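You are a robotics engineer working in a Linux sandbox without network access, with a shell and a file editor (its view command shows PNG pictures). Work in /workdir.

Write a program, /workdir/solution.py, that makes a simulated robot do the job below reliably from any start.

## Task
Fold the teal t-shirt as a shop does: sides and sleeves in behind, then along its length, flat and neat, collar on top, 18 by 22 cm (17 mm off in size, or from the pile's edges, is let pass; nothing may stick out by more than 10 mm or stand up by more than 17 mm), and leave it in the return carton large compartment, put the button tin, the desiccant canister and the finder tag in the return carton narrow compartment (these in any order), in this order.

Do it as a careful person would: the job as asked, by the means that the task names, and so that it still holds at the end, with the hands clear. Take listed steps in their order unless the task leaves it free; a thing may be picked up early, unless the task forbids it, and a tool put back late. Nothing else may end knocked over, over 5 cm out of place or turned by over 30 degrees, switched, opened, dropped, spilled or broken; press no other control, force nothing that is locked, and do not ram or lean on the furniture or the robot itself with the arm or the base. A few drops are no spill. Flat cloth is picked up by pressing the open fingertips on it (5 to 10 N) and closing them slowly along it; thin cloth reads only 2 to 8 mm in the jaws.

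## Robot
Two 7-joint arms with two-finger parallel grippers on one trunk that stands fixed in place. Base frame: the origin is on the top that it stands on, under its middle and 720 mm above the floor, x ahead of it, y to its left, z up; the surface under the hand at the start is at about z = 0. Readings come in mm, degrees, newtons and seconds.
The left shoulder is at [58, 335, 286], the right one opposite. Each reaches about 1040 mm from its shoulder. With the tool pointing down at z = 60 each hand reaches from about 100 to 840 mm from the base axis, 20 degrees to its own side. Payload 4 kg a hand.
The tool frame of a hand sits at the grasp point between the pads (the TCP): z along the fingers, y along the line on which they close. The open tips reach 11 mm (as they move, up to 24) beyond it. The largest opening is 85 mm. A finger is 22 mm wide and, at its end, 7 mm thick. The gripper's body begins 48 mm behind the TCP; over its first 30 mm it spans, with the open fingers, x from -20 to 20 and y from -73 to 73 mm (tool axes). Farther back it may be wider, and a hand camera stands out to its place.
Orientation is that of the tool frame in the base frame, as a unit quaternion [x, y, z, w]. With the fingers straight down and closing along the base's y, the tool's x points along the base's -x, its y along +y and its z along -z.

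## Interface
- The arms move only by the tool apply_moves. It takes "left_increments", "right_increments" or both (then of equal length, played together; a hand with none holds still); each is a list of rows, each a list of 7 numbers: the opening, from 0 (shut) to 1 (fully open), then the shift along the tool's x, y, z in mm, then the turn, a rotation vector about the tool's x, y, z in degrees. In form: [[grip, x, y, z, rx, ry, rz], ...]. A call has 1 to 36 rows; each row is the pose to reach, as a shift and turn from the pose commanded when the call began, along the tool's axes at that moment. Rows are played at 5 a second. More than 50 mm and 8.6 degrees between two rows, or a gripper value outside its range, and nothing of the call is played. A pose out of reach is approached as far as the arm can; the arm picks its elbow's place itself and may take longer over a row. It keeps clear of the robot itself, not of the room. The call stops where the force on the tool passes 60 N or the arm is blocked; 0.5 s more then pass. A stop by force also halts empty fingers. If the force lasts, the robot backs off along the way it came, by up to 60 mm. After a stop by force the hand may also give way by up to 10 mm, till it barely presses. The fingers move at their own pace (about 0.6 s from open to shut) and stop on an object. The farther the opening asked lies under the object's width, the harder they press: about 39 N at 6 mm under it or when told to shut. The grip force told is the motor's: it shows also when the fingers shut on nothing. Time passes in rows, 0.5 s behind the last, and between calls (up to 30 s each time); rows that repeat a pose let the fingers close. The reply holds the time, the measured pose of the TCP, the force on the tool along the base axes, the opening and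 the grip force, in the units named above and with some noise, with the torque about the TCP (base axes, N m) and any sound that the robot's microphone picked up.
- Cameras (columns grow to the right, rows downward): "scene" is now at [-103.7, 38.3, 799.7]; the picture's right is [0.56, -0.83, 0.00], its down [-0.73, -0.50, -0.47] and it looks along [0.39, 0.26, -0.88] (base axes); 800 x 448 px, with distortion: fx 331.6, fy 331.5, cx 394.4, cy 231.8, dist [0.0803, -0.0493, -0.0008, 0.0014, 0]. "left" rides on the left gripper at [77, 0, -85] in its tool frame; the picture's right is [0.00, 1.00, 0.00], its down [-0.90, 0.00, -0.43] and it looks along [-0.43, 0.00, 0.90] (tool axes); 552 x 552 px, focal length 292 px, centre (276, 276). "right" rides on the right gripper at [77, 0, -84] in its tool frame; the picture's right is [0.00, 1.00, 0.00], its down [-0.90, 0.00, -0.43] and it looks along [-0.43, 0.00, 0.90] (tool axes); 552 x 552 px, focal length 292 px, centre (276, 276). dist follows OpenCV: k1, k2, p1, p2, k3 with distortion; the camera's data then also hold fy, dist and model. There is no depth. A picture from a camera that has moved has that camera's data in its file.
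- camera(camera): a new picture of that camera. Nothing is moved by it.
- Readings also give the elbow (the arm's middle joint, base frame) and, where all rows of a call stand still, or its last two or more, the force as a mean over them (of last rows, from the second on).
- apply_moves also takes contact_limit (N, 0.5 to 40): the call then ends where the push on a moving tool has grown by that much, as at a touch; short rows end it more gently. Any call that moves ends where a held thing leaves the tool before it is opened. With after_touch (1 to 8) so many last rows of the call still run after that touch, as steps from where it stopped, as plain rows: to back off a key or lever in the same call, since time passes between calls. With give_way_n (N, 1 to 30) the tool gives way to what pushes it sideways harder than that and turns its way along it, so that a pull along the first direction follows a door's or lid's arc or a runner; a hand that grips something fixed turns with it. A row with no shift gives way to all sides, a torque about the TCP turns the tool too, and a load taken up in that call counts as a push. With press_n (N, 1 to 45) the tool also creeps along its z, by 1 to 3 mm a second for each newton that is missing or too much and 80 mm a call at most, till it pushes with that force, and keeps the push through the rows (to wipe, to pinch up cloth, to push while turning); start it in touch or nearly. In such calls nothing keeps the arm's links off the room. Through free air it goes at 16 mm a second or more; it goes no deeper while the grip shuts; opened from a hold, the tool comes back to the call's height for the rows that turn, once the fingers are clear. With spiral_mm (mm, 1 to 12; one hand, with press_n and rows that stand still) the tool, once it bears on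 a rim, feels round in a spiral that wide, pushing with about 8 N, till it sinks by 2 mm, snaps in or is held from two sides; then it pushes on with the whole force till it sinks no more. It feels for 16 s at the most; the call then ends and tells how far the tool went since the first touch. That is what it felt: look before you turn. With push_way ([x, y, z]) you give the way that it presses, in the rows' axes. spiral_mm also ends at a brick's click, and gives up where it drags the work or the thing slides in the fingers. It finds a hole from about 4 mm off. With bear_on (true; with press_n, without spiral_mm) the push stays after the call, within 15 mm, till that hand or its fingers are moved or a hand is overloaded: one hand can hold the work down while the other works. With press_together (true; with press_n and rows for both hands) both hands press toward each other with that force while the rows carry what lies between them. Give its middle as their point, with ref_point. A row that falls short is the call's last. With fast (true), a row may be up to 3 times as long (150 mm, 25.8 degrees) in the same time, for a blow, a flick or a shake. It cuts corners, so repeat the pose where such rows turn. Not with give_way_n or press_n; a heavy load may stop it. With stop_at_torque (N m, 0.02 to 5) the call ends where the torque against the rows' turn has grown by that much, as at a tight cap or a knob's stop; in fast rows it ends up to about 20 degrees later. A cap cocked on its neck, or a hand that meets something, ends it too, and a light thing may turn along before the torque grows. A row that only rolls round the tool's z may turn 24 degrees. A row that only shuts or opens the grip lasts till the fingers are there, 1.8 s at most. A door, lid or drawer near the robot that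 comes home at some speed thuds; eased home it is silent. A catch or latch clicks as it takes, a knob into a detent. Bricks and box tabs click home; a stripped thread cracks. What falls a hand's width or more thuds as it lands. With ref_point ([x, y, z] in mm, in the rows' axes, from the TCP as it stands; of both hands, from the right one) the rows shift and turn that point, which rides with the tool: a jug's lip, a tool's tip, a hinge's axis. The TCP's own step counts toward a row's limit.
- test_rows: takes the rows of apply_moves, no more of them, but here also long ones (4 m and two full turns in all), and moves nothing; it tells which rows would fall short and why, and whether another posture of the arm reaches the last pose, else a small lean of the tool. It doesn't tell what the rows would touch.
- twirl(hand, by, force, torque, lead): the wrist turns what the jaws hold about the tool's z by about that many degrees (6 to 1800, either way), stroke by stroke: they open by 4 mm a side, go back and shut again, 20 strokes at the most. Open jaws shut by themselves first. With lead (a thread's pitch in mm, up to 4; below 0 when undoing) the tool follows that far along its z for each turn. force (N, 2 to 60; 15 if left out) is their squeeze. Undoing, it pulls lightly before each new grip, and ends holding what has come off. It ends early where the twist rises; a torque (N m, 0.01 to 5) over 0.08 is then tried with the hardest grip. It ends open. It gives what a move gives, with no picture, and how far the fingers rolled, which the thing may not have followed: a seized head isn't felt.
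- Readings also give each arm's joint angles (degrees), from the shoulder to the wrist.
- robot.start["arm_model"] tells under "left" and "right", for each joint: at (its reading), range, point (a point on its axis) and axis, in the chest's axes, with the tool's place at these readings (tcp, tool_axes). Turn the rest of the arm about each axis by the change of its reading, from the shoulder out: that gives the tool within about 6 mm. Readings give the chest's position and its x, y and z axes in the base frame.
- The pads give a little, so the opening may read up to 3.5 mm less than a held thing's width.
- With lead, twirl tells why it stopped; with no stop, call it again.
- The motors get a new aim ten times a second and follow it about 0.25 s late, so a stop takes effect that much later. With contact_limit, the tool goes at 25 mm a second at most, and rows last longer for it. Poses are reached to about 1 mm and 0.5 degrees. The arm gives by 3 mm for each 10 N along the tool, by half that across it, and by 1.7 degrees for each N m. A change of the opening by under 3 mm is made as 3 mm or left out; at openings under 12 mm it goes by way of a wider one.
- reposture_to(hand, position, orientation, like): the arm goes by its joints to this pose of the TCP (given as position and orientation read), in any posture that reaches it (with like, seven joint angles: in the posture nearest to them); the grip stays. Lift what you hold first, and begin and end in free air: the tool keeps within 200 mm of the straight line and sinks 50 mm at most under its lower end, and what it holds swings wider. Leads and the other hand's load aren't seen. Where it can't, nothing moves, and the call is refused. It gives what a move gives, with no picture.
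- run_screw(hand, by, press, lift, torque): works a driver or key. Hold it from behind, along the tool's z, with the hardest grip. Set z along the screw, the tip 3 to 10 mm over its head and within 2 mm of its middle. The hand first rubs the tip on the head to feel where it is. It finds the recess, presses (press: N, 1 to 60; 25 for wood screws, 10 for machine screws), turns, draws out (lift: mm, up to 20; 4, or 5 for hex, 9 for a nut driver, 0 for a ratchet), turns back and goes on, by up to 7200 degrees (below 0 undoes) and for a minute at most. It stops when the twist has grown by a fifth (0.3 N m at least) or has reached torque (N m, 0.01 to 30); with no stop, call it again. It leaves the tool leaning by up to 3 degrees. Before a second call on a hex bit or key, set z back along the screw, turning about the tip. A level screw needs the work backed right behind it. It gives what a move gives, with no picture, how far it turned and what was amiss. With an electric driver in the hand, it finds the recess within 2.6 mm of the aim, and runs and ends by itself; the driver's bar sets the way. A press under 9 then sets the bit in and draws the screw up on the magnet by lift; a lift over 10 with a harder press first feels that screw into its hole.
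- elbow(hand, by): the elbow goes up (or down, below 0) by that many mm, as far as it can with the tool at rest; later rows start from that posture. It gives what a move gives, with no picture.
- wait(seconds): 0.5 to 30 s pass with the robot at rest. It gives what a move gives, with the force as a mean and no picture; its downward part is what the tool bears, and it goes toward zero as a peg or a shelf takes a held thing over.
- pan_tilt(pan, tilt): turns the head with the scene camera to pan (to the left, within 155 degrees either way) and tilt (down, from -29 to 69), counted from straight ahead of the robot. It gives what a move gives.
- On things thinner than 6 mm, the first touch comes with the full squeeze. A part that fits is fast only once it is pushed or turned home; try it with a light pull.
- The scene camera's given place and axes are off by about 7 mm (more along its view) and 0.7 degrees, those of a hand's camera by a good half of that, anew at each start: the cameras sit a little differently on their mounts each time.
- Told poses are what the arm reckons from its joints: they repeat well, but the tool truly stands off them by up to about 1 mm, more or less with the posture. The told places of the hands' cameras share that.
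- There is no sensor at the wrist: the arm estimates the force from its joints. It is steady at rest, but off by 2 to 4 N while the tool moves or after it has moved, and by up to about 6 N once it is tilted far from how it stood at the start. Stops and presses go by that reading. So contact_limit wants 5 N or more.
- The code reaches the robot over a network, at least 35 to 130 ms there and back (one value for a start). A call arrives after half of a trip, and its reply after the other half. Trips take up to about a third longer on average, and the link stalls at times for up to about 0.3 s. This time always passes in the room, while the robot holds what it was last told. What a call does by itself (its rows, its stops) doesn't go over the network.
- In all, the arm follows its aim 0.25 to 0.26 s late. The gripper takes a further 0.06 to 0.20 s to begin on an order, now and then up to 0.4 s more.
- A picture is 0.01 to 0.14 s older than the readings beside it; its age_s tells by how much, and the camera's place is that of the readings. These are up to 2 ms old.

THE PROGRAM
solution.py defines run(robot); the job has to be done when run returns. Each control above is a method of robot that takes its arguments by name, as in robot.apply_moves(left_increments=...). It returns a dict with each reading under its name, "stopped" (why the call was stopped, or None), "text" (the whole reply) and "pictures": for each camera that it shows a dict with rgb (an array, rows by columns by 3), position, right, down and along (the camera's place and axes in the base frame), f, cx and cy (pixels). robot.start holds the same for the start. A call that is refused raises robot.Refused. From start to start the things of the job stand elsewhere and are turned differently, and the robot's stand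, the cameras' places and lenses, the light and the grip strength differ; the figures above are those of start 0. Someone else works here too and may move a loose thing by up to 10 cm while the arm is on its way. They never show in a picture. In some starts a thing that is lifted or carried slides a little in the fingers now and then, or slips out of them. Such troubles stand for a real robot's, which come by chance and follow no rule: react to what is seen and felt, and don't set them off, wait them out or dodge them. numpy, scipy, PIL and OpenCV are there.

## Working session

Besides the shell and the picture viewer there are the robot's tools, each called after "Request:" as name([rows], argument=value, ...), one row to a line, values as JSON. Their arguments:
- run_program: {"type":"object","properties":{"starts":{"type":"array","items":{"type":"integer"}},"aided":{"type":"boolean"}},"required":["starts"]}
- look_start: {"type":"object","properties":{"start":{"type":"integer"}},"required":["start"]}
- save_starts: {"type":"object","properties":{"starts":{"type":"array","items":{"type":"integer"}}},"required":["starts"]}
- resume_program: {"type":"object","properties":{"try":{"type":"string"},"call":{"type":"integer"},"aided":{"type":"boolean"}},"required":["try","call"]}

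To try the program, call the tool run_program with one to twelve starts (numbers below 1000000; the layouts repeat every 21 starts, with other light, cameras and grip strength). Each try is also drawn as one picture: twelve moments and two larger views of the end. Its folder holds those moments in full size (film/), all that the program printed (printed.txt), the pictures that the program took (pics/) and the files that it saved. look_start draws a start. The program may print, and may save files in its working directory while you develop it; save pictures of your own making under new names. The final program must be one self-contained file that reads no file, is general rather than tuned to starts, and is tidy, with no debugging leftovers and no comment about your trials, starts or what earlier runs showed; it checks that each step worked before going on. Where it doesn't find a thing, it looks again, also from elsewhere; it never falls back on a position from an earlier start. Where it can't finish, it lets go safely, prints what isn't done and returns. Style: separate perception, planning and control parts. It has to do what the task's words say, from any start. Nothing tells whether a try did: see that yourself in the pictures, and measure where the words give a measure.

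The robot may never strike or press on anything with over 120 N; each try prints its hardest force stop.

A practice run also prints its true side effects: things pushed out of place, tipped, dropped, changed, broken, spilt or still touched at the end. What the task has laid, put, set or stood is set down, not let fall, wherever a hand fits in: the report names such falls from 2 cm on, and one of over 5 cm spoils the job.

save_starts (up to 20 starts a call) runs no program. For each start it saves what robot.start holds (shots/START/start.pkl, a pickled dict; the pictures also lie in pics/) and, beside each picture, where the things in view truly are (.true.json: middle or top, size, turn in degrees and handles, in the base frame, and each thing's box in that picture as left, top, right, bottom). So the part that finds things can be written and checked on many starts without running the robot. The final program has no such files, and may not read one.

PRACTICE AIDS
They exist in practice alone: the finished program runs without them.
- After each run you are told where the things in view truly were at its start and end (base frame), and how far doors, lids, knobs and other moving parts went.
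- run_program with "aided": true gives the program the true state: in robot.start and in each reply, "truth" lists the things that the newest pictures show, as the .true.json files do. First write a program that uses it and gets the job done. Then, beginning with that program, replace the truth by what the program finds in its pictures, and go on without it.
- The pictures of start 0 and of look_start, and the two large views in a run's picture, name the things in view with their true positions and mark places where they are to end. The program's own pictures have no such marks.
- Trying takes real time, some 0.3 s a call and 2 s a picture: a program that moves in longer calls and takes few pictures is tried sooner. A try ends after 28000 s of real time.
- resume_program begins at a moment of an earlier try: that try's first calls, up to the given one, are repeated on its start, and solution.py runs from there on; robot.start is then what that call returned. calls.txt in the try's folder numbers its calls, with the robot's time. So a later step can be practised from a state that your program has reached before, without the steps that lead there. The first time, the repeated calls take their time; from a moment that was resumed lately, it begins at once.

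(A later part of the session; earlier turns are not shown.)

Request:
run_program(starts=[100,101,102,103,104,105,106,107,108,109,110,111])

```text
start 100: the program ran to its end; ended at 453 s after 213 calls; force stops 0; side effects: none; picture: runs/040_start100/film.png
truly, at the start (base frame, mm): return carton large compartment top [518.0, 451.0, 4.0], turned -135.0 degrees; teal t-shirt middle [204.0, 151.0, 26.0], its own corners (two of the hem, then the upper outer ends) [[206.0, 133.0, 1.0], [244.0, 188.0, 1.0], [267.0, 222.0, 5.0], [164.0, 60.0, 1.0]], the middle of its top edge [309.0, 199.0, 1.0], 24% lying open; button tin middle [187.0, 457.0, 10.0], turned -161.0 degrees; return carton narrow compartment top [402.0, 566.0, 4.0], turned -135.0 degrees; desiccant canister middle [262.0, 491.0, 17.0], turned 120.0 degrees; finder tag middle [400.0, 694.0, 11.0], turned -29.0 degrees
truly, at the end (base frame, mm): return carton large compartment top [518.0, 451.0, 4.0], turned -135.0 degrees; teal t-shirt middle [507.0, 456.0, 15.0], its own corners (two of the hem, then the upper outer ends) [[405.0, 510.0, 14.0], [451.0, 562.0, 13.0], [462.0, 432.0, 17.0], [534.0, 513.0, 13.0]], the middle of its top edge [434.0, 532.0, 16.0], 26% lying open; button tin middle [352.0, 521.0, 14.0], turned 109.0 degrees; return carton narrow compartment top [402.0, 567.0, 4.0], turned -135.0 degrees; desiccant canister middle [452.0, 614.0, 21.0], turned -150.0 degrees; finder tag middle [404.0, 569.0, 15.0], turned -44.0 degrees; return carton middle [496.0, 472.0, 18.0], turned -135.0 degrees
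truly, parts that move: power unit switch turns from -14 (shut) to 14 (open) degrees: -14 at the start, -14 to -14 on the way, -14 at the end
t-shirt: the side fold is off its line
t-shirt: pile of 183 by 218 mm, 5 mm stick out
t-shirt: pile of 183 by 217 mm, 4 mm stick out
done

start 101: the program ran to its end; ended at 384 s after 193 calls; force stops 0; side effects: none; picture: runs/040_start101/film.png
truly, at the start (base frame, mm): return carton large compartment top [518.0, 451.0, 4.0], turned -135.0 degrees; teal t-shirt middle [135.0, 156.0, 25.0], its own corners (two of the hem, then the upper outer ends) [[137.0, 137.0, 1.0], [173.0, 194.0, 1.0], [195.0, 229.0, 5.0], [98.0, 64.0, 1.0]], the middle of its top edge [237.0, 208.0, 1.0], 24% lying open; button tin middle [250.0, 381.0, 10.0], turned 9.0 degrees; return carton narrow compartment top [402.0, 567.0, 4.0], turned -135.0 degrees; desiccant canister middle [329.0, 634.0, 17.0], turned 94.0 degrees; finder tag middle [430.0, 693.0, 11.0], turned 147.0 degrees
truly, at the end (base frame, mm): return carton large compartment top [518.0, 451.0, 4.0], turned -135.0 degrees; teal t-shirt middle [510.0, 453.0, 15.0], its own corners (two of the hem, then the upper outer ends) [[397.0, 501.0, 14.0], [504.0, 553.0, 11.0], [452.0, 421.0, 18.0], [534.0, 514.0, 14.0]], the middle of its top edge [440.0, 532.0, 8.0], 27% lying open; button tin middle [355.0, 520.0, 14.0], turned -65.0 degrees; return carton narrow compartment top [402.0, 567.0, 4.0], turned -135.0 degrees; desiccant canister middle [452.0, 615.0, 21.0], turned 51.0 degrees; finder tag middle [405.0, 570.0, 15.0], turned 135.0 degrees; return carton middle [496.0, 473.0, 18.0], turned -135.0 degrees
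t-shirt: pile of 193 by 223 mm, 10 mm stick out
t-shirt: pile of 193 by 224 mm, 11 mm stick out
not done: teal t-shirt

start 102: the program ran to its end; ended at 337 s after 167 calls; force stops 0; side effects: none; picture: runs/040_start102/film.png
truly, at the start (base frame, mm): return carton large compartment top [518.0, 451.0, 4.0], turned -135.0 degrees; teal t-shirt middle [219.0, 171.0, 25.0], its own corners (two of the hem, then the upper outer ends) [[223.0, 153.0, 1.0], [253.0, 213.0, 1.0], [271.0, 251.0, 5.0], [193.0, 75.0, 1.0]], the middle of its top edge [315.0, 234.0, 1.0], 24% lying open; button tin middle [232.0, 490.0, 10.0], turned -169.0 degrees; return carton narrow compartment top [402.0, 567.0, 4.0], turned -135.0 degrees; desiccant canister middle [282.0, 551.0, 17.0], turned -150.0 degrees; finder tag middle [360.0, 655.0, 11.0], turned -138.0 degrees
truly, at the end (base frame, mm): return carton large compartment top [518.0, 451.0, 4.0], turned -135.0 degrees; teal t-shirt middle [510.0, 453.0, 15.0], its own corners (two of the hem, then the upper outer ends) [[403.0, 503.0, 14.0], [451.0, 552.0, 13.0], [462.0, 423.0, 17.0], [525.0, 493.0, 13.0]], the middle of its top edge [438.0, 525.0, 10.0], 27% lying open; button tin middle [356.0, 517.0, 14.0], turned -79.0 degrees; return carton narrow compartment top [402.0, 567.0, 4.0], turned -135.0 degrees; desiccant canister middle [451.0, 614.0, 21.0], turned 164.0 degrees; finder tag middle [403.0, 568.0, 15.0], turned 135.0 degrees; return carton middle [496.0, 473.0, 18.0], turned -135.0 degrees
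t-shirt: pile of 188 by 215 mm, 2 mm stick out
t-shirt: pile of 188 by 216 mm, 2 mm stick out
done

start 103: the program ran to its end; ended at 327 s after 165 calls; force stops 0; side effects: none; picture: runs/040_start103/film.png
truly, at the start (base frame, mm): return carton large compartment top [518.0, 451.0, 4.0], turned -135.0 degrees; teal t-shirt middle [229.0, 179.0, 26.0], its own corners (two of the hem, then the upper outer ends) [[229.0, 160.0, 1.0], [271.0, 213.0, 1.0], [297.0, 246.0, 5.0], [182.0, 91.0, 1.0]], the middle of its top edge [336.0, 220.0, 1.0], 24% lying open; button tin middle [268.0, 465.0, 10.0], turned -124.0 degrees; return carton narrow compartment top [402.0, 567.0, 4.0], turned -135.0 degrees; desiccant canister middle [307.0, 591.0, 17.0], turned -10.0 degrees; finder tag middle [436.0, 698.0, 11.0], turned 130.0 degrees
truly, at the end (base frame, mm): return carton large compartment top [518.0, 451.0, 4.0], turned -135.0 degrees; teal t-shirt middle [514.0, 452.0, 14.0], its own corners (two of the hem, then the upper outer ends) [[405.0, 499.0, 22.0], [453.0, 548.0, 15.0], [456.0, 423.0, 18.0], [531.0, 500.0, 19.0]], the middle of its top edge [452.0, 530.0, 14.0], 28% lying open; button tin middle [356.0, 517.0, 14.0], turned 146.0 degrees; return carton narrow compartment top [402.0, 567.0, 4.0], turned -135.0 degrees; desiccant canister middle [450.0, 614.0, 21.0], turned -55.0 degrees; finder tag middle [403.0, 567.0, 15.0], turned 135.0 degrees; return carton middle [496.0, 473.0, 18.0], turned -135.0 degrees
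t-shirt: pile of 193 by 217 mm, 4 mm stick out
t-shirt: pile of 193 by 217 mm, 3 mm stick out
done

start 104: the program ran to its end; ended at 1173 s after 492 calls; force stops 0; side effects: none; picture: runs/040_start104/film.png
truly, at the start (base frame, mm): return carton large compartment top [518.0, 451.0, 4.0], turned -135.0 degrees; teal t-shirt middle [165.0, 149.0, 26.0], its own corners (two of the hem, then the upper outer ends) [[157.0, 132.0, 1.0], [217.0, 161.0, 1.0], [255.0, 179.0, 5.0], [85.0, 90.0, 1.0]], the middle of its top edge [280.0, 139.0, 1.0], 24% lying open; button tin middle [180.0, 406.0, 10.0], turned 117.0 degrees; return carton narrow compartment top [402.0, 566.0, 4.0], turned -135.0 degrees; desiccant canister middle [223.0, 499.0, 17.0], turned 153.0 degrees; finder tag middle [401.0, 713.0, 11.0], turned 132.0 degrees
truly, at the end (base frame, mm): return carton large compartment top [518.0, 451.0, 4.0], turned -135.0 degrees; teal t-shirt middle [527.0, 450.0, 15.0], its own corners (two of the hem, then the upper outer ends) [[421.0, 501.0, 18.0], [464.0, 536.0, 15.0], [484.0, 423.0, 17.0], [545.0, 508.0, 14.0]], the middle of its top edge [451.0, 515.0, 11.0], 26% lying open; button tin middle [353.0, 520.0, 14.0], turned 57.0 degrees; return carton narrow compartment top [402.0, 567.0, 4.0], turned -135.0 degrees; desiccant canister middle [448.0, 619.0, 17.0], turned 135.0 degrees; finder tag middle [405.0, 570.0, 15.0], turned 135.0 degrees; return carton middle [496.0, 472.0, 18.0], turned -135.0 degrees
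truly, parts that move: power unit switch turns from -14 (shut) to 14 (open) degrees: -14 at the start, -14 to -14 on the way, -14 at the end
the right arm keeps its posture: it found no way there; nothing moved
t-shirt: pile of 203 by 225 mm, 23 mm stick out
t-shirt: pile of 180 by 217 mm, 6 mm stick out
desiccant canister: stopped in row 7 (left hand): the held thing left the tool; the commanded pose is now the measured one
t-shirt: pile of 180 by 217 mm, 6 mm stick out
done

start 105: the program ran to its end; ended at 411 s after 206 calls; force stops 0; side effects: none; picture: runs/040_start105/film.png
truly, at the start (base frame, mm): return carton large compartment top [518.0, 451.0, 4.0], turned -135.0 degrees; teal t-shirt middle [139.0, 152.0, 26.0], its own corners (two of the hem, then the upper outer ends) [[131.0, 135.0, 1.0], [192.0, 163.0, 1.0], [230.0, 181.0, 5.0], [59.0, 95.0, 1.0]], the middle of its top edge [254.0, 140.0, 1.0], 24% lying open; button tin middle [223.0, 417.0, 10.0], turned -147.0 degrees; return carton narrow compartment top [402.0, 566.0, 4.0], turned -135.0 degrees; desiccant canister middle [329.0, 627.0, 17.0], turned -123.0 degrees; finder tag middle [372.0, 667.0, 11.0], turned 142.0 degrees
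truly, at the end (base frame, mm): return carton large compartment top [518.0, 451.0, 4.0], turned -135.0 degrees; teal t-shirt middle [514.0, 451.0, 15.0], its own corners (two of the hem, then the upper outer ends) [[421.0, 508.0, 25.0], [492.0, 543.0, 20.0], [462.0, 406.0, 18.0], [529.0, 499.0, 16.0]], the middle of its top edge [438.0, 512.0, 22.0], 26% lying open; button tin middle [360.0, 518.0, 14.0], turned -64.0 degrees; return carton narrow compartment top [402.0, 567.0, 4.0], turned -135.0 degrees; desiccant canister middle [453.0, 616.0, 21.0], turned 176.0 degrees; finder tag middle [405.0, 570.0, 15.0], turned 135.0 degrees; return carton middle [496.0, 472.0, 18.0], turned -135.0 degrees
t-shirt: pile of 186 by 216 mm, 3 mm stick out
button tin: it is not in the fingers
t-shirt: pile of 186 by 216 mm, 3 mm stick out
done

start 106: the program ran to its end; ended at 335 s after 164 calls; force stops 0; side effects: none; picture: runs/040_start106/film.png
truly, at the start (base frame, mm): return carton large compartment top [518.0, 451.0, 4.0], turned -135.0 degrees; teal t-shirt middle [219.0, 157.0, 26.0], its own corners (two of the hem, then the upper outer ends) [[216.0, 138.0, 1.0], [267.0, 181.0, 1.0], [300.0, 208.0, 5.0], [156.0, 80.0, 1.0]], the middle of its top edge [333.0, 174.0, 1.0], 24% lying open; button tin middle [224.0, 462.0, 10.0], turned -16.0 degrees; return carton narrow compartment top [402.0, 567.0, 4.0], turned -135.0 degrees; desiccant canister middle [258.0, 539.0, 17.0], turned 75.0 degrees; finder tag middle [378.0, 688.0, 11.0], turned -171.0 degrees; return carton middle [496.0, 473.0, 18.0], turned -135.0 degrees
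truly, at the end (base frame, mm): return carton large compartment top [518.0, 451.0, 4.0], turned -135.0 degrees; teal t-shirt middle [511.0, 451.0, 15.0], its own corners (two of the hem, then the upper outer ends) [[417.0, 515.0, 15.0], [467.0, 558.0, 14.0], [452.0, 418.0, 17.0], [538.0, 505.0, 13.0]], the middle of its top edge [445.0, 526.0, 10.0], 26% lying open; button tin middle [359.0, 518.0, 14.0], turned 73.0 degrees; return carton narrow compartment top [402.0, 567.0, 4.0], turned -135.0 degrees; desiccant canister middle [451.0, 616.0, 21.0], turned 30.0 degrees; finder tag middle [404.0, 571.0, 15.0], turned 135.0 degrees; return carton middle [496.0, 473.0, 18.0], turned -135.0 degrees
truly, parts that move: power unit switch turns from -14 (shut) to 14 (open) degrees: -14 at the start, -14 to -14 on the way, -14 at the end
t-shirt: pile of 184 by 214 mm, 3 mm stick out
t-shirt: pile of 184 by 213 mm, 4 mm stick out
done

start 107: the program ran to its end; ended at 2032 s after 835 calls; force stops 0; side effects: none; picture: runs/040_start107/film.png
truly, at the start (base frame, mm): return carton large compartment top [518.0, 451.0, 4.0], turned -135.0 degrees; teal t-shirt middle [181.0, 120.0, 26.0], its own corners (two of the hem, then the upper outer ends) [[183.0, 102.0, 1.0], [221.0, 157.0, 1.0], [245.0, 191.0, 5.0], [141.0, 30.0, 1.0]], the middle of its top edge [286.0, 168.0, 1.0], 24% lying open; button tin middle [271.0, 558.0, 10.0], turned -47.0 degrees; return carton narrow compartment top [402.0, 567.0, 4.0], turned -135.0 degrees; desiccant canister middle [386.0, 659.0, 17.0], turned 51.0 degrees; finder tag middle [413.0, 710.0, 11.0], turned -126.0 degrees
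truly, at the end (base frame, mm): return carton large compartment top [518.0, 451.0, 4.0], turned -135.0 degrees; teal t-shirt middle [515.0, 452.0, 15.0], its own corners (two of the hem, then the upper outer ends) [[434.0, 512.0, 14.0], [472.0, 559.0, 15.0], [470.0, 429.0, 17.0], [534.0, 489.0, 18.0]], the middle of its top edge [442.0, 531.0, 14.0], 27% lying open; button tin middle [355.0, 521.0, 14.0], turned -93.0 degrees; return carton narrow compartment top [402.0, 567.0, 4.0], turned -135.0 degrees; desiccant canister middle [453.0, 616.0, 21.0], turned -10.0 degrees; finder tag middle [405.0, 571.0, 15.0], turned -46.0 degrees; return carton middle [496.0, 473.0, 18.0], turned -135.0 degrees
truly, parts that move: power unit switch turns from -14 (shut) to 14 (open) degrees: -14 at the start, -14 to -14 on the way, -14 at the end
t-shirt: pile of 181 by 219 mm, 11 mm stick out
t-shirt: the left hand has no hold of the t-shirt
t-shirt: pile of 202 by 225 mm, 10 mm stick out
t-shirt: stopped in row 18 (right hand): the held thing left the tool; the commanded pose is now the measured one
t-shirt: pile of 188 by 219 mm, 6 mm stick out
t-shirt: pile of 187 by 218 mm, 7 mm stick out
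done

start 108: the program ran to its end; ended at 393 s after 202 calls; force stops 0; side effects: none; picture: runs/040_start108/film.png
truly, at the start (base frame, mm): return carton large compartment top [518.0, 451.0, 4.0], turned -135.0 degrees; teal t-shirt middle [173.0, 160.0, 26.0], its own corners (two of the hem, then the upper outer ends) [[175.0, 141.0, 1.0], [212.0, 197.0, 1.0], [235.0, 232.0, 5.0], [135.0, 68.0, 1.0]], the middle of its top edge [277.0, 210.0, 1.0], 24% lying open; button tin middle [287.0, 427.0, 10.0], turned -46.0 degrees; return carton narrow compartment top [402.0, 566.0, 4.0], turned -135.0 degrees; desiccant canister middle [272.0, 532.0, 17.0], turned -151.0 degrees; finder tag middle [427.0, 702.0, 11.0], turned 90.0 degrees
truly, at the end (base frame, mm): return carton large compartment top [518.0, 451.0, 4.0], turned -135.0 degrees; teal t-shirt middle [515.0, 452.0, 15.0], its own corners (two of the hem, then the upper outer ends) [[416.0, 507.0, 15.0], [482.0, 564.0, 18.0], [464.0, 411.0, 17.0], [529.0, 502.0, 13.0]], the middle of its top edge [442.0, 523.0, 15.0], 26% lying open; button tin middle [354.0, 521.0, 14.0], turned -91.0 degrees; return carton narrow compartment top [402.0, 566.0, 4.0], turned -135.0 degrees; desiccant canister middle [448.0, 618.0, 21.0], turned 163.0 degrees; finder tag middle [403.0, 570.0, 15.0], turned 136.0 degrees; return carton middle [496.0, 472.0, 18.0], turned -135.0 degrees
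t-shirt: pile of 183 by 219 mm, 6 mm stick out
t-shirt: pile of 183 by 219 mm, 6 mm stick out
done

start 109: the program ran to its end; ended at 706 s after 380 calls; force stops 0; side effects: none; picture: runs/040_start109/film.png
truly, at the start (base frame, mm): return carton large compartment top [518.0, 451.0, 4.0], turned -135.0 degrees; teal t-shirt middle [135.0, 116.0, 26.0], its own corners (two of the hem, then the upper outer ends) [[139.0, 97.0, 1.0], [171.0, 156.0, 1.0], [192.0, 192.0, 5.0], [104.0, 22.0, 1.0]], the middle of its top edge [235.0, 173.0, 1.0], 24% lying open; button tin middle [230.0, 425.0, 10.0], turned -98.0 degrees; return carton narrow compartment top [402.0, 567.0, 4.0], turned -135.0 degrees; desiccant canister middle [288.0, 590.0, 17.0], turned -158.0 degrees; finder tag middle [438.0, 716.0, 11.0], turned -11.0 degrees
truly, at the end (base frame, mm): return carton large compartment top [518.0, 451.0, 4.0], turned -135.0 degrees; teal t-shirt middle [523.0, 449.0, 15.0], its own corners (two of the hem, then the upper outer ends) [[414.0, 483.0, 15.0], [475.0, 549.0, 11.0], [479.0, 416.0, 17.0], [536.0, 501.0, 16.0]], the middle of its top edge [444.0, 514.0, 11.0], 27% lying open; button tin middle [311.0, 454.0, 19.0], turned -99.0 degrees; return carton narrow compartment top [402.0, 567.0, 4.0], turned -135.0 degrees; desiccant canister middle [451.0, 615.0, 21.0], turned 150.0 degrees; finder tag middle [404.0, 568.0, 15.0], turned -44.0 degrees; return carton middle [496.0, 473.0, 18.0], turned -135.0 degrees
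truly, parts that move: power unit switch turns from -14 (shut) to 14 (open) degrees: -14 at the start, -14 to -14 on the way, -14 at the end
t-shirt: pile of 188 by 218 mm, 9 mm stick out
button tin: stopped in row 8 (left hand): the held thing left the tool; the commanded pose is now the measured one
button tin: it is not in view
button tin: it is not in view
button tin: it is not in view
button tin: it is not in view
button tin: it is not in view
finder tag: it is not in the fingers
button tin: it is not in view
button tin: it is not in view
button tin: it is not in view
button tin: it is not in view
button tin: it is not in view
button tin: it is not in view
t-shirt: pile of 188 by 218 mm, 9 mm stick out
not done: button tin

start 110: the program ran to its end; ended at 341 s after 166 calls; force stops 0; side effects: none; picture: runs/040_start110/film.png
truly, at the start (base frame, mm): return carton large compartment top [518.0, 451.0, 4.0], turned -135.0 degrees; teal t-shirt middle [221.0, 153.0, 26.0], its own corners (two of the hem, then the upper outer ends) [[213.0, 136.0, 1.0], [273.0, 164.0, 1.0], [311.0, 183.0, 5.0], [141.0, 94.0, 1.0]], the middle of its top edge [336.0, 142.0, 1.0], 24% lying open; button tin middle [236.0, 480.0, 10.0], turned -165.0 degrees; return carton narrow compartment top [402.0, 567.0, 4.0], turned -135.0 degrees; desiccant canister middle [254.0, 564.0, 17.0], turned -132.0 degrees; finder tag middle [394.0, 708.0, 11.0], turned 61.0 degrees
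truly, at the end (base frame, mm): return carton large compartment top [518.0, 451.0, 4.0], turned -135.0 degrees; teal t-shirt middle [502.0, 461.0, 15.0], its own corners (two of the hem, then the upper outer ends) [[412.0, 524.0, 19.0], [458.0, 571.0, 13.0], [439.0, 426.0, 17.0], [522.0, 498.0, 12.0]], the middle of its top edge [429.0, 534.0, 18.0], 26% lying open; button tin middle [360.0, 516.0, 14.0], turned -73.0 degrees; return carton narrow compartment top [402.0, 567.0, 4.0], turned -135.0 degrees; desiccant canister middle [453.0, 615.0, 21.0], turned -179.0 degrees; finder tag middle [408.0, 567.0, 15.0], turned 136.0 degrees; return carton middle [496.0, 473.0, 18.0], turned -135.0 degrees
t-shirt: pile of 189 by 217 mm, 4 mm stick out
t-shirt: pile of 189 by 217 mm, 4 mm stick out
done

start 111: the program ran to its end; ended at 392 s after 201 calls; force stops 0; side effects: none; picture: runs/040_start111/film.png
truly, at the start (base frame, mm): return carton large compartment top [518.0, 451.0, 4.0], turned -135.0 degrees; teal t-shirt middle [221.0, 209.0, 26.0], its own corners (two of the hem, then the upper outer ends) [[223.0, 191.0, 1.0], [261.0, 246.0, 1.0], [284.0, 281.0, 5.0], [181.0, 118.0, 1.0]], the middle of its top edge [325.0, 258.0, 1.0], 24% lying open; button tin middle [284.0, 584.0, 10.0], turned 64.0 degrees; return carton narrow compartment top [402.0, 567.0, 4.0], turned -135.0 degrees; desiccant canister middle [368.0, 623.0, 17.0], turned -152.0 degrees; finder tag middle [400.0, 688.0, 11.0], turned -67.0 degrees; return carton middle [496.0, 473.0, 18.0], turned -135.0 degrees
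truly, at the end (base frame, mm): return carton large compartment top [518.0, 451.0, 4.0], turned -135.0 degrees; teal t-shirt middle [515.0, 458.0, 14.0], its own corners (two of the hem, then the upper outer ends) [[403.0, 491.0, 14.0], [455.0, 561.0, 14.0], [475.0, 427.0, 17.0], [532.0, 511.0, 13.0]], the middle of its top edge [446.0, 531.0, 11.0], 27% lying open; button tin middle [356.0, 518.0, 14.0], turned 19.0 degrees; return carton narrow compartment top [402.0, 567.0, 4.0], turned -135.0 degrees; desiccant canister middle [451.0, 614.0, 21.0], turned -152.0 degrees; finder tag middle [405.0, 568.0, 15.0], turned -45.0 degrees; return carton middle [496.0, 473.0, 18.0], turned -135.0 degrees
t-shirt: pile of 186 by 221 mm, 5 mm stick out
t-shirt: pile of 186 by 222 mm, 6 mm stick out
done
```

```bash
cd /workdir; md5sum solution.py; wc -l solution.py; ls runs | grep 040; cat runs/040_start109/printed.txt; cat runs/040_start101/printed.txt; ls runs/040_start109/pics | tail -50
```

```text
1e6096366db3e94f21cb9efe4564ba90  solution.py
1372 solution.py
040_start100
040_start101
040_start102
040_start103
040_start104
040_start105
040_start106
040_start107
040_start108
040_start109
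040_start110
040_start111
t-shirt: pile of 188 by 218 mm, 9 mm stick out
button tin: stopped in row 8 (left hand): the held thing left the tool; the commanded pose is now the measured one
button tin: it is not in view
button tin: it is not in view
button tin: it is not in view
button tin: it is not in view
button tin: it is not in view
finder tag: it is not in the fingers
button tin: it is not in view
button tin: it is not in view
button tin: it is not in view
button tin: it is not in view
button tin: it is not in view
button tin: it is not in view
t-shirt: pile of 188 by 218 mm, 9 mm stick out
not done: button tin
t-shirt: pile of 193 by 223 mm, 10 mm stick out
t-shirt: pile of 193 by 224 mm, 11 mm stick out
not done: teal t-shirt
368_left.json
368_left.png
370_left.json
370_left.png
373_left.json
373_left.png
375_left.json
375_left.png
378_left.json
378_left.png
381_left.json
381_left.png
383_left.json
383_left.png
385_left.json
385_left.png
388_left.json
388_left.png
390_left.json
390_left.png
393_left.json
393_left.png
395_left.json
395_left.png
397_left.json
397_left.png
399_left.json
399_left.png
402_left.json
402_left.png
405_left.json
405_left.png
408_left.json
408_left.png
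410_left.json
410_left.png
412_left.json
412_left.png
414_left.json
414_left.png
417_left.json
417_left.png
419_left.json
419_left.png
422_left.json
422_left.png
424_left.json
424_left.png
426_left.json
426_left.png
```

```bash
cd /workdir; cat src/a_head.py src/b_perception.py
```

```text
"""Folds a teal t-shirt, lays it in the return carton and puts three small things beside it.

Lengths are in mm and angles in degrees. The work frame has its origin under the robot, u along
the wall behind the counter, v away from that wall and z up.
"""
from collections import namedtuple
from contextlib import suppress

import cv2
import numpy as np
from scipy import ndimage, optimize
from scipy.spatial.transform import Rotation

LEFT, RIGHT = "left", "right"
SIDE = {LEFT: 1, RIGHT: -1}

# Half of the flat shirt's outline, from the middle of the hem; the collar lies toward -y.
HEM_CORNER, ARMPIT, CUFF_FOOT, CUFF = (158, 0), (163, -256), (201, -253), (252, -334)
SHOULDER, COLLAR, SHIRT_AREA = (143, -394), (54, -435), 152000
COLLAR_TO_PRINT = 158
PILE_SIZE = np.array([180.0, 220.0])

COUNTER_DEPTH = 700.0
CARTON_SIZE, CARTON_HEIGHT, CARTON_FLOOR = np.array([226.0, 330.0]), 36.0, 4.0
DIVIDER, LARGE_MIDDLE, NARROW_MIDDLE = 102.0, -30.5, 133.0  # along the carton, from its middle
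LARGE_SIZE, NARROW_SIZE = np.array([220.0, 263.0]), np.array([220.0, 58.0])

Thing = namedtuple("Thing", "name colour length width height slot")
THINGS = (Thing("button tin", "red", 37, 37, 20, -66),
          Thing("desiccant canister", "white", 26, 26, 34, 70),
          Thing("finder tag", "orange", 50, 28, 21, 4))


class Setback(Exception):
    """A step did not work, or what it needs was not found."""


# ------------------------------------------------------------------------------------- geometry

def unit(angle):
    return np.stack([np.cos(np.radians(angle)), np.sin(np.radians(angle))], -1)


def heading(vector):
    return float(np.degrees(np.arctan2(vector[1], vector[0])))


def length(vectors):
    return np.linalg.norm(vectors, axis=-1)


def wrapped(angle, period=360):
    return (angle + period / 2) % period - period / 2


def turned(points, angle):
    x, y = unit(angle)
    return np.asarray(points, float) @ np.array([[x, y], [-y, x]])


def polyline(corners, gap=12):
    """Evenly spaced points along the lines between the corners."""
    corners = np.asarray(corners, float)
    return np.vstack([np.linspace(a, b, int(length(b - a) / gap) + 1, endpoint=False)
                      for a, b in zip(corners, corners[1:])] + [corners[-1:]])


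def rectangle(size):
    return np.array([(1, 1), (-1, 1), (-1, -1), (1, -1), (1, 1)]) * np.asarray(size) / 2


class Frame:
    """A place and a direction on the counter."""

    def __init__(self, origin, angle):
        self.origin, self.angle = np.asarray(origin, float), float(angle)

    def world(self, points):
        return self.origin + turned(points, self.angle)

    def local(self, points):
        return turned(np.asarray(points) - self.origin, -self.angle)

    def gap(self, points, size):
        """How far the points lie outside a rectangle of that size about the origin."""
        return length(np.clip(abs(self.local(points)) - np.asarray(size) / 2, 0, None))


# ----------------------------------------------------------------------------------- perception

def blurred(field, width):
    return cv2.GaussianBlur(field.astype(np.float32), (0, 0), width)


def trimmed(mask, tint):
    """The mask with its edge where the tint is halfway between that inside and that outside."""
    core, ground = ndimage.binary_erosion(mask, iterations=3), ~ndimage.binary_dilation(mask, iterations=7)
    inside, outside = (blurred(tint * part, 7) / (blurred(part, 7) + 1e-9) for part in (core, ground))
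    return core | (ndimage.binary_dilation(core, iterations=12) & ~ground & (2 * tint > inside + outside))


class Picture:
    """A camera's picture with the camera's place in the work frame.

    `error` is how far the camera sees things off at 500 mm, along its right, down and view.
    """

    def __init__(self, data, to_work, error=np.zeros(3)):
        self.data, self.rgb = data, blurred(data["rgb"], 0.6)
        self.axes = to_work.apply([data["right"], data["down"], data["along"]])
        self.position = to_work.apply(data["position"]) - (error * (0.5, 0.5, 1)) @ self.axes
        self.focal = np.array([data["f"], data.get("fy") or data["f"]])
        self.middle = np.array([data["cx"], data["cy"]]) + self.focal * error[:2] / 1000
        self.distortion = data.get("dist")

    def colours(self, points, height):
        """The colours seen at a grid of points (u, v) at that height; black where out of view."""
        rays = (np.dstack([points, np.full(points.shape[:2], height)]) - self.position) @ self.axes.T
        x, y = (rays[..., axis] / np.maximum(rays[..., 2], 1) for axis in (0, 1))
        square = x * x + y * y
        if self.distortion is not None:
            k1, k2, p1, p2, k3 = self.distortion
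            radial = 1 + square * (k1 + square * (k2 + square * k3))
            x, y = (x * radial + 2 * p1 * x * y + p2 * (square + 2 * x * x),
                    y * radial + 2 * p2 * x * y + p1 * (square + 2 * y * y))
        pixels = np.where(square[..., None] < 2.5, np.dstack([x, y]) * self.focal + self.middle, -9)
        return cv2.remap(self.rgb, pixels.astype(np.float32), None, cv2.INTER_LINEAR)


class TopView:
    """A picture as seen from straight above at one height, with a cell for each mm."""

    def __init__(self, picture, height, middle, size):
        self.corner = np.round(np.asarray(middle) - np.asarray(size) / 2)
        self.grid = np.dstack(np.meshgrid(np.arange(size[0]), np.arange(size[1]))) + self.corner
        self.red, self.green, self.blue = np.moveaxis(picture.colours(self.grid, height), -1, 0)
        self.seen = self.green > 0

    def teal(self):
        tint = (self.green + self.blue) / 2 - self.red
        strong = tint > (self.red + self.green + self.blue) / 15 + 4
        return trimmed(strong & (self.green > 0.8 * self.blue), tint)

    def yellowish(self):
        """Where cardboard or the shirt's print shows."""
        return (self.green - self.blue > 0.17 * (self.green + self.blue) + 2) & (self.red > 0.85 * self.green)

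    def tints(self, bare):
        """How much redder, more orange, whiter and greyer each cell is than the bare counter."""
        red, green, blue = (part / np.median(part[bare]) for part in (self.red, self.green, self.blue))
        yellow = green - blue > 0.3 * (red - green)
        return {"red": (red - green) * ~yellow, "orange": (red - blue) * yellow * (red > 0.93 * green),
                "white": np.minimum(1.2 * red, 0.9 * blue) - 1, "grey": (0.84 * blue - red) * ~self.teal()}

    def at(self, field, points):
        cells = np.moveaxis(np.asarray(points) - self.corner, -1, 0)[::-1]
        return ndimage.map_coordinates(field, cells, order=1, mode="nearest")


def patches(mask, least):
    """The connected patches of a mask with at least that area, holes filled, largest first."""
    mask = cv2.morphologyEx(mask.astype(np.uint8), cv2.MORPH_OPEN, np.ones((3, 3), np.uint8))
    rims = cv2.findContours(mask, cv2.RETR_EXTERNAL, cv2.CHAIN_APPROX_NONE)[0]
    for rim in sorted(rims, key=cv2.contourArea, reverse=True):
        if cv2.contourArea(rim) >= least:
            yield cv2.drawContours(np.zeros_like(mask), [rim], 0, 1, cv2.FILLED) > 0, rim[:, 0]


class Outline:
    """One patch of a top view."""

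    def __init__(self, view, mask, rim):
        self.view, self.mask = view, mask
        self.points, self.rim = view.grid[mask], rim + view.corner
        self.middle = self.points.mean(0)
        inside, outside = (cv2.distanceTransform(part.astype(np.uint8), cv2.DIST_L2, 5)
                           for part in (mask, ~mask))
        self.depths = inside - outside

    def depth(self, points):
        """How far the points lie inside the rim; below 0 outside."""
        return self.view.at(self.depths, points)

    def fit(self, edges, inner, angles=range(-180, 180, 6)):
        """The frame that lays `edges` on the rim with `inner` covered, and the mean miss."""
        def misses(points):
            depth = self.depth(points)
            depth[..., len(edges):] = np.minimum(depth[..., len(edges):], 0)
            return depth

        def rough(angle):
            placed = turned(shape, angle)
            origins = self.rim[::7] - placed[0]
            cost = np.minimum(abs(misses(origins[:, None] + placed)), 30).sum(1)
            return cost.min(), *origins[cost.argmin()], angle

        shape = np.vstack([edges, inner])
        best = optimize.least_squares(lambda x: misses(Frame(x[:2], x[2]).world(shape)),
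                                      min(map(rough, angles))[1:], loss="soft_l1", f_scale=3,
                                      x_scale=(1, 1, 0.3), diff_step=1e-3, max_nfev=30)
        return Frame(best.x[:2], wrapped(best.x[2])), abs(best.fun).sum() / len(edges)

    def box(self, about=0):
        """Frame and size of the smallest rectangle round the patch, its x nearest to `about`."""
        middle, _, angle = cv2.minAreaRect(self.rim.astype(np.float32))
        frame = Frame(middle, about + wrapped(angle - about, 90))
        return frame, np.ptp(frame.local(self.rim), axis=0) + 1


def find_wall(picture, angles, distances):
    """Direction of the wall's foot and its distance to the right of the robot's middle."""
    def contrast(angle):
        feet = np.dstack(np.meshgrid(np.arange(-200, 900, 20), -distances))
        wall, counter = (picture.colours(turned(feet + (0, shift), angle), 0)[..., 1:].sum(-1)
                         for shift in (-gap, gap))
        step = np.clip(np.log((wall + 1) / (counter + 1)), -0.1, 0.8)
        return (step * (wall > 0) * (counter > 0)).sum(1)

    gap = 1.5 * (distances[1] - distances[0])
    scores = np.array([contrast(angle) for angle in angles])
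    angle, distance = np.unravel_index(scores.argmax(), scores.shape)
    if scores.max() < 3:
        raise Setback("the wall behind the counter is not in view")
    return angles[angle], distances[distance]


def find_carton(picture, middle, size):
    """The carton's frame; its y points to the narrow compartment."""
    view = TopView(picture, CARTON_HEIGHT, middle, size)
    edges, inner = polyline(rectangle(CARTON_SIZE)), polyline(rectangle(CARTON_SIZE / 2), 50)
    cardboard, area = view.yellowish(), CARTON_SIZE.prod()
    filled = ndimage.binary_closing(cardboard | view.teal(), iterations=3)
    fits = [Outline(view, mask, rim).fit(edges, inner, range(-90, 90, 5))
            for whole in (cardboard, filled) for mask, rim in patches(whole, 0.6 * area)
            if cardboard[mask].sum() > 0.12 * area]
    frame, miss = min(fits, key=lambda fit: fit[1], default=(None, np.inf))
    if miss > 25:
        raise Setback("the return carton is not in view")
    across = np.dstack(np.meshgrid(np.arange(-80, 81, 8), DIVIDER + np.arange(-16, 17)))
    ridges = [abs(np.diff(view.at(view.green, frame.world(end * across)).mean(1), 2)).sum()
              for end in (1, -1)]
    return frame if ridges[0] > ridges[1] else Frame(frame.origin, wrapped(frame.angle + 180))


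def carton_scale(picture, carton):
    """How much enlarged the carton shows; its sides are where the cardboard's colour drops most."""
    steps, excess = np.arange(-12, 12, 0.25), 0
    for turn, (across, along) in zip((0, 90, 180, 270), 2 * [CARTON_SIZE, CARTON_SIZE[::-1]]):
        side = turned(np.dstack(np.meshgrid(across / 2 + steps, np.linspace(-0.4, 0.4, 60) * along)), turn)
        tint = np.median(picture.colours(carton.world(side), CARTON_HEIGHT), 0) @ (1, 1, -2)
        excess += steps[ndimage.gaussian_filter1d(tint, 3, order=1).argmin()]
    return 1 + excess / CARTON_SIZE.sum()


def find_camera_error(pictures, to_work, place):
    """The camera's error, from the carton's size and place in two opposite views."""
    distance = pictures[1].position[2] - CARTON_HEIGHT
    scale = np.mean([carton_scale(picture, find_carton(picture, place, (440, 540))) for picture in pictures])
    error = np.array([0, 0, distance * (1 / scale - 1)])
    first, second = (find_carton(Picture(picture.data, to_work, error), place, (440, 540))
                     for picture in pictures)
    error[:2] = pictures[1].axes[:2, :2] @ (second.origin - first.origin) * 250 / distance
    return error


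def top_face(outline, picture, thing):
    """The frame of a thing's top in a patch, and by how much the patch is too long and too wide."""
    frame, extent = outline.box()
    if extent[1] > extent[0]:
        frame, extent = Frame(frame.origin, frame.angle + 90), extent[::-1]
    # The thing's sides show toward the camera, and lengthen the patch that way.
    sides = -frame.local(picture.position[:2]) * thing.height / picture.position[2]
    excess = extent - (thing.length, thing.width)
    shift = np.clip(excess, 0, abs(sides))
    return Frame(frame.world(np.sign(sides) * shift / 2), frame.angle), excess - shift


def find_thing(picture, thing, middle, size, carton, wall):
    """The frame of a small thing on the counter or in the carton, its x along the thing, or None."""
    view = TopView(picture, thing.height, middle, size)
    on_counter = (view.seen & (abs(view.grid[..., 1] - wall - COUNTER_DEPTH / 2) < COUNTER_DEPTH / 2)
                  & (length(view.grid - picture.position[:2]) < max(0.8 * picture.position[2], 220)))
    bare = on_counter & (carton.gap(view.grid, CARTON_SIZE) > 10)
    if not bare.any():
        return None
    tints, found = view.tints(bare), []
    tint = tints[thing.colour]
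    for level in (0.3, 0.55, 0.9):
        for patch in patches(tint > level, 0.6 * thing.length * thing.width):
            outline = Outline(view, *patch)
            frame, excess = top_face(outline, picture, thing)
            inside, near, far = (abs(outline.depths + gap) < 2.5 for gap in (-4, 4, 8))
            contrast = np.median(tint[inside]) - np.median(tint[far])
            stands_free = np.median(tints["grey"][far]) <= 0 and (
                thing.colour == "red" or (tints["red"][near] > 0.3).mean() < 0.4)
            if (contrast > 0.5 and stands_free and on_counter[inside].mean() > 0.7
                    and -6 < excess.min() <= excess.max() < 13):
                found.append((abs(excess).sum() - 5 * contrast, frame))
    return min(found, key=lambda match: match[0])[1] if found else None


Flank = namedtuple("Flank", "side sleeve hem miss")


class Shirt(Outline):
    """The shirt as it shows from above."""

    def __init__(self, picture, height, middle, size):
        view = TopView(picture, height, middle, size)
        patch = next(patches(view.teal(), 8000), None)
        if patch is None:
            raise Setback("the t-shirt is not in view")
        super().__init__(view, *patch)
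        self.shows_print = (view.yellowish() & self.mask).sum() > 120

    def edge(self, frame, axis, sign, at, half=6):
        """How far the cloth reaches along a signed axis of the frame, in a band about `at`."""
        rim = frame.local(self.rim)
        band = rim[abs(rim[:, 1 - axis] - at) <= half, axis]
        if not len(band):
            raise Setback("the t-shirt's edge is not where it should be")
        return sign * (sign * band).max()

    def tip(self, scores):
        """The best scored point of the rim, and the heading from there into the cloth."""
        point = self.rim[np.argmax(scores)]
        return point, heading(self.points[length(self.points - point) < 45].mean(0) - point)

    def pointedness(self):
        """For each point of the rim, the share of bare counter round it."""
        return 1 - self.view.at(blurred(self.mask, 18), self.rim)

    def body(self):
        """Frame of the shirt as it lies with its collar to the wall, and the mean and worst miss."""
        half = np.vstack([polyline([HEM_CORNER, (ARMPIT[0], ARMPIT[1] + 25)]),
                          polyline([(6, 0), HEM_CORNER])[:-1], polyline([SHOULDER, COLLAR])])
        edges = np.vstack([half, half * (-1, 1)])
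        inner = polyline([(-130, -300), (130, -300)], 40)
        frame, miss = self.fit(edges, inner, range(-12, 13, 4))
        return frame, miss, abs(self.depth(frame.world(edges))).max()

    def flank(self, side):
        """A sleeve that lies flat and the hem corner below it, each with the shirt's frame; or None."""
        mirror = np.array([side, 1])
        edges = mirror * np.vstack([polyline([CUFF, CUFF_FOOT, np.subtract(CUFF_FOOT, (22, 0))], 6),
                                    polyline([CUFF, SHOULDER])[1:]])
        inner = mirror * polyline([(150, -140), (140, -240), (200, -310), (100, -370)], 40)
        sleeve, miss = self.fit(edges, inner, range(-72, 73, 4))
        rim = sleeve.local(self.rim) * mirror
        corner = rim[np.argmax(rim @ (0.5, 1) - 999 * (rim[:, 0] < 90))]
        if miss > 3.5 or abs(self.depth(sleeve.world(edges))).max() > 13 or abs(corner[1] + 30) > 55:
            return None
        corner, armpit = sleeve.world(mirror * [corner, ARMPIT])
        angle = heading(corner - armpit) - 90
        return Flank(side, sleeve, Frame(corner - turned(mirror * HEM_CORNER, angle), wrapped(angle)), miss)

    def is_flat(self, leeway):
        """Whether the whole shirt shows, with no pleat and nothing tucked under."""
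        frame, miss, worst = self.body()
        span = np.ptp(frame.local(self.rim)[:, 0])
        return miss < 2.8 * leeway and worst < 12 * leeway and span > 2 * CUFF[0] - 35


class Pile(Shirt):
    """The folded shirt; the y of its frame points away from the wall."""

    def __init__(self, picture, height, middle):
        super().__init__(picture, height, middle, (500, 500))
        view, hull = self.view, np.zeros(self.mask.shape, np.uint8)
        cv2.fillConvexPoly(hull, cv2.convexHull((self.rim - view.corner).astype(np.int32)), 1)
        printed = (hull > 0) & view.yellowish() & (view.green > 1.3 * np.median(view.green[self.mask]))
        whole = ndimage.binary_closing(self.mask | printed, iterations=5)
        Outline.__init__(self, view, *next(patches(whole, 8000)))
        self.frame, self.size = self.box()
        self.fill = len(self.points) / self.size.prod()
        self.printed = self.frame.local(view.grid[printed])

    def sticks_out(self):
        """How far the cloth reaches beyond the straight run of its four edges, at the most."""
        rim, worst = self.frame.local(self.rim), 0
        for axis, sign in ((0, 1), (0, -1), (1, 1), (1, -1)):
            span = 0.4 * self.size[1 - axis]
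            run = [sign * self.edge(self.frame, axis, sign, at) for at in np.linspace(-span, span, 15)]
            worst = max(worst, (sign * rim[:, axis]).max() - np.median(run))
        return worst

    def shows_chest(self):
        """Whether the half with the collar lies squarely on top, as told by the place of its print."""
        if len(self.printed) < 1200:
            return False
        across, along = self.printed.T
        from_end = self.size[1] / 2 - np.percentile(along, 98)
        return abs(np.median(across)) < 14 and abs(from_end - COLLAR_TO_PRINT) < 8
```

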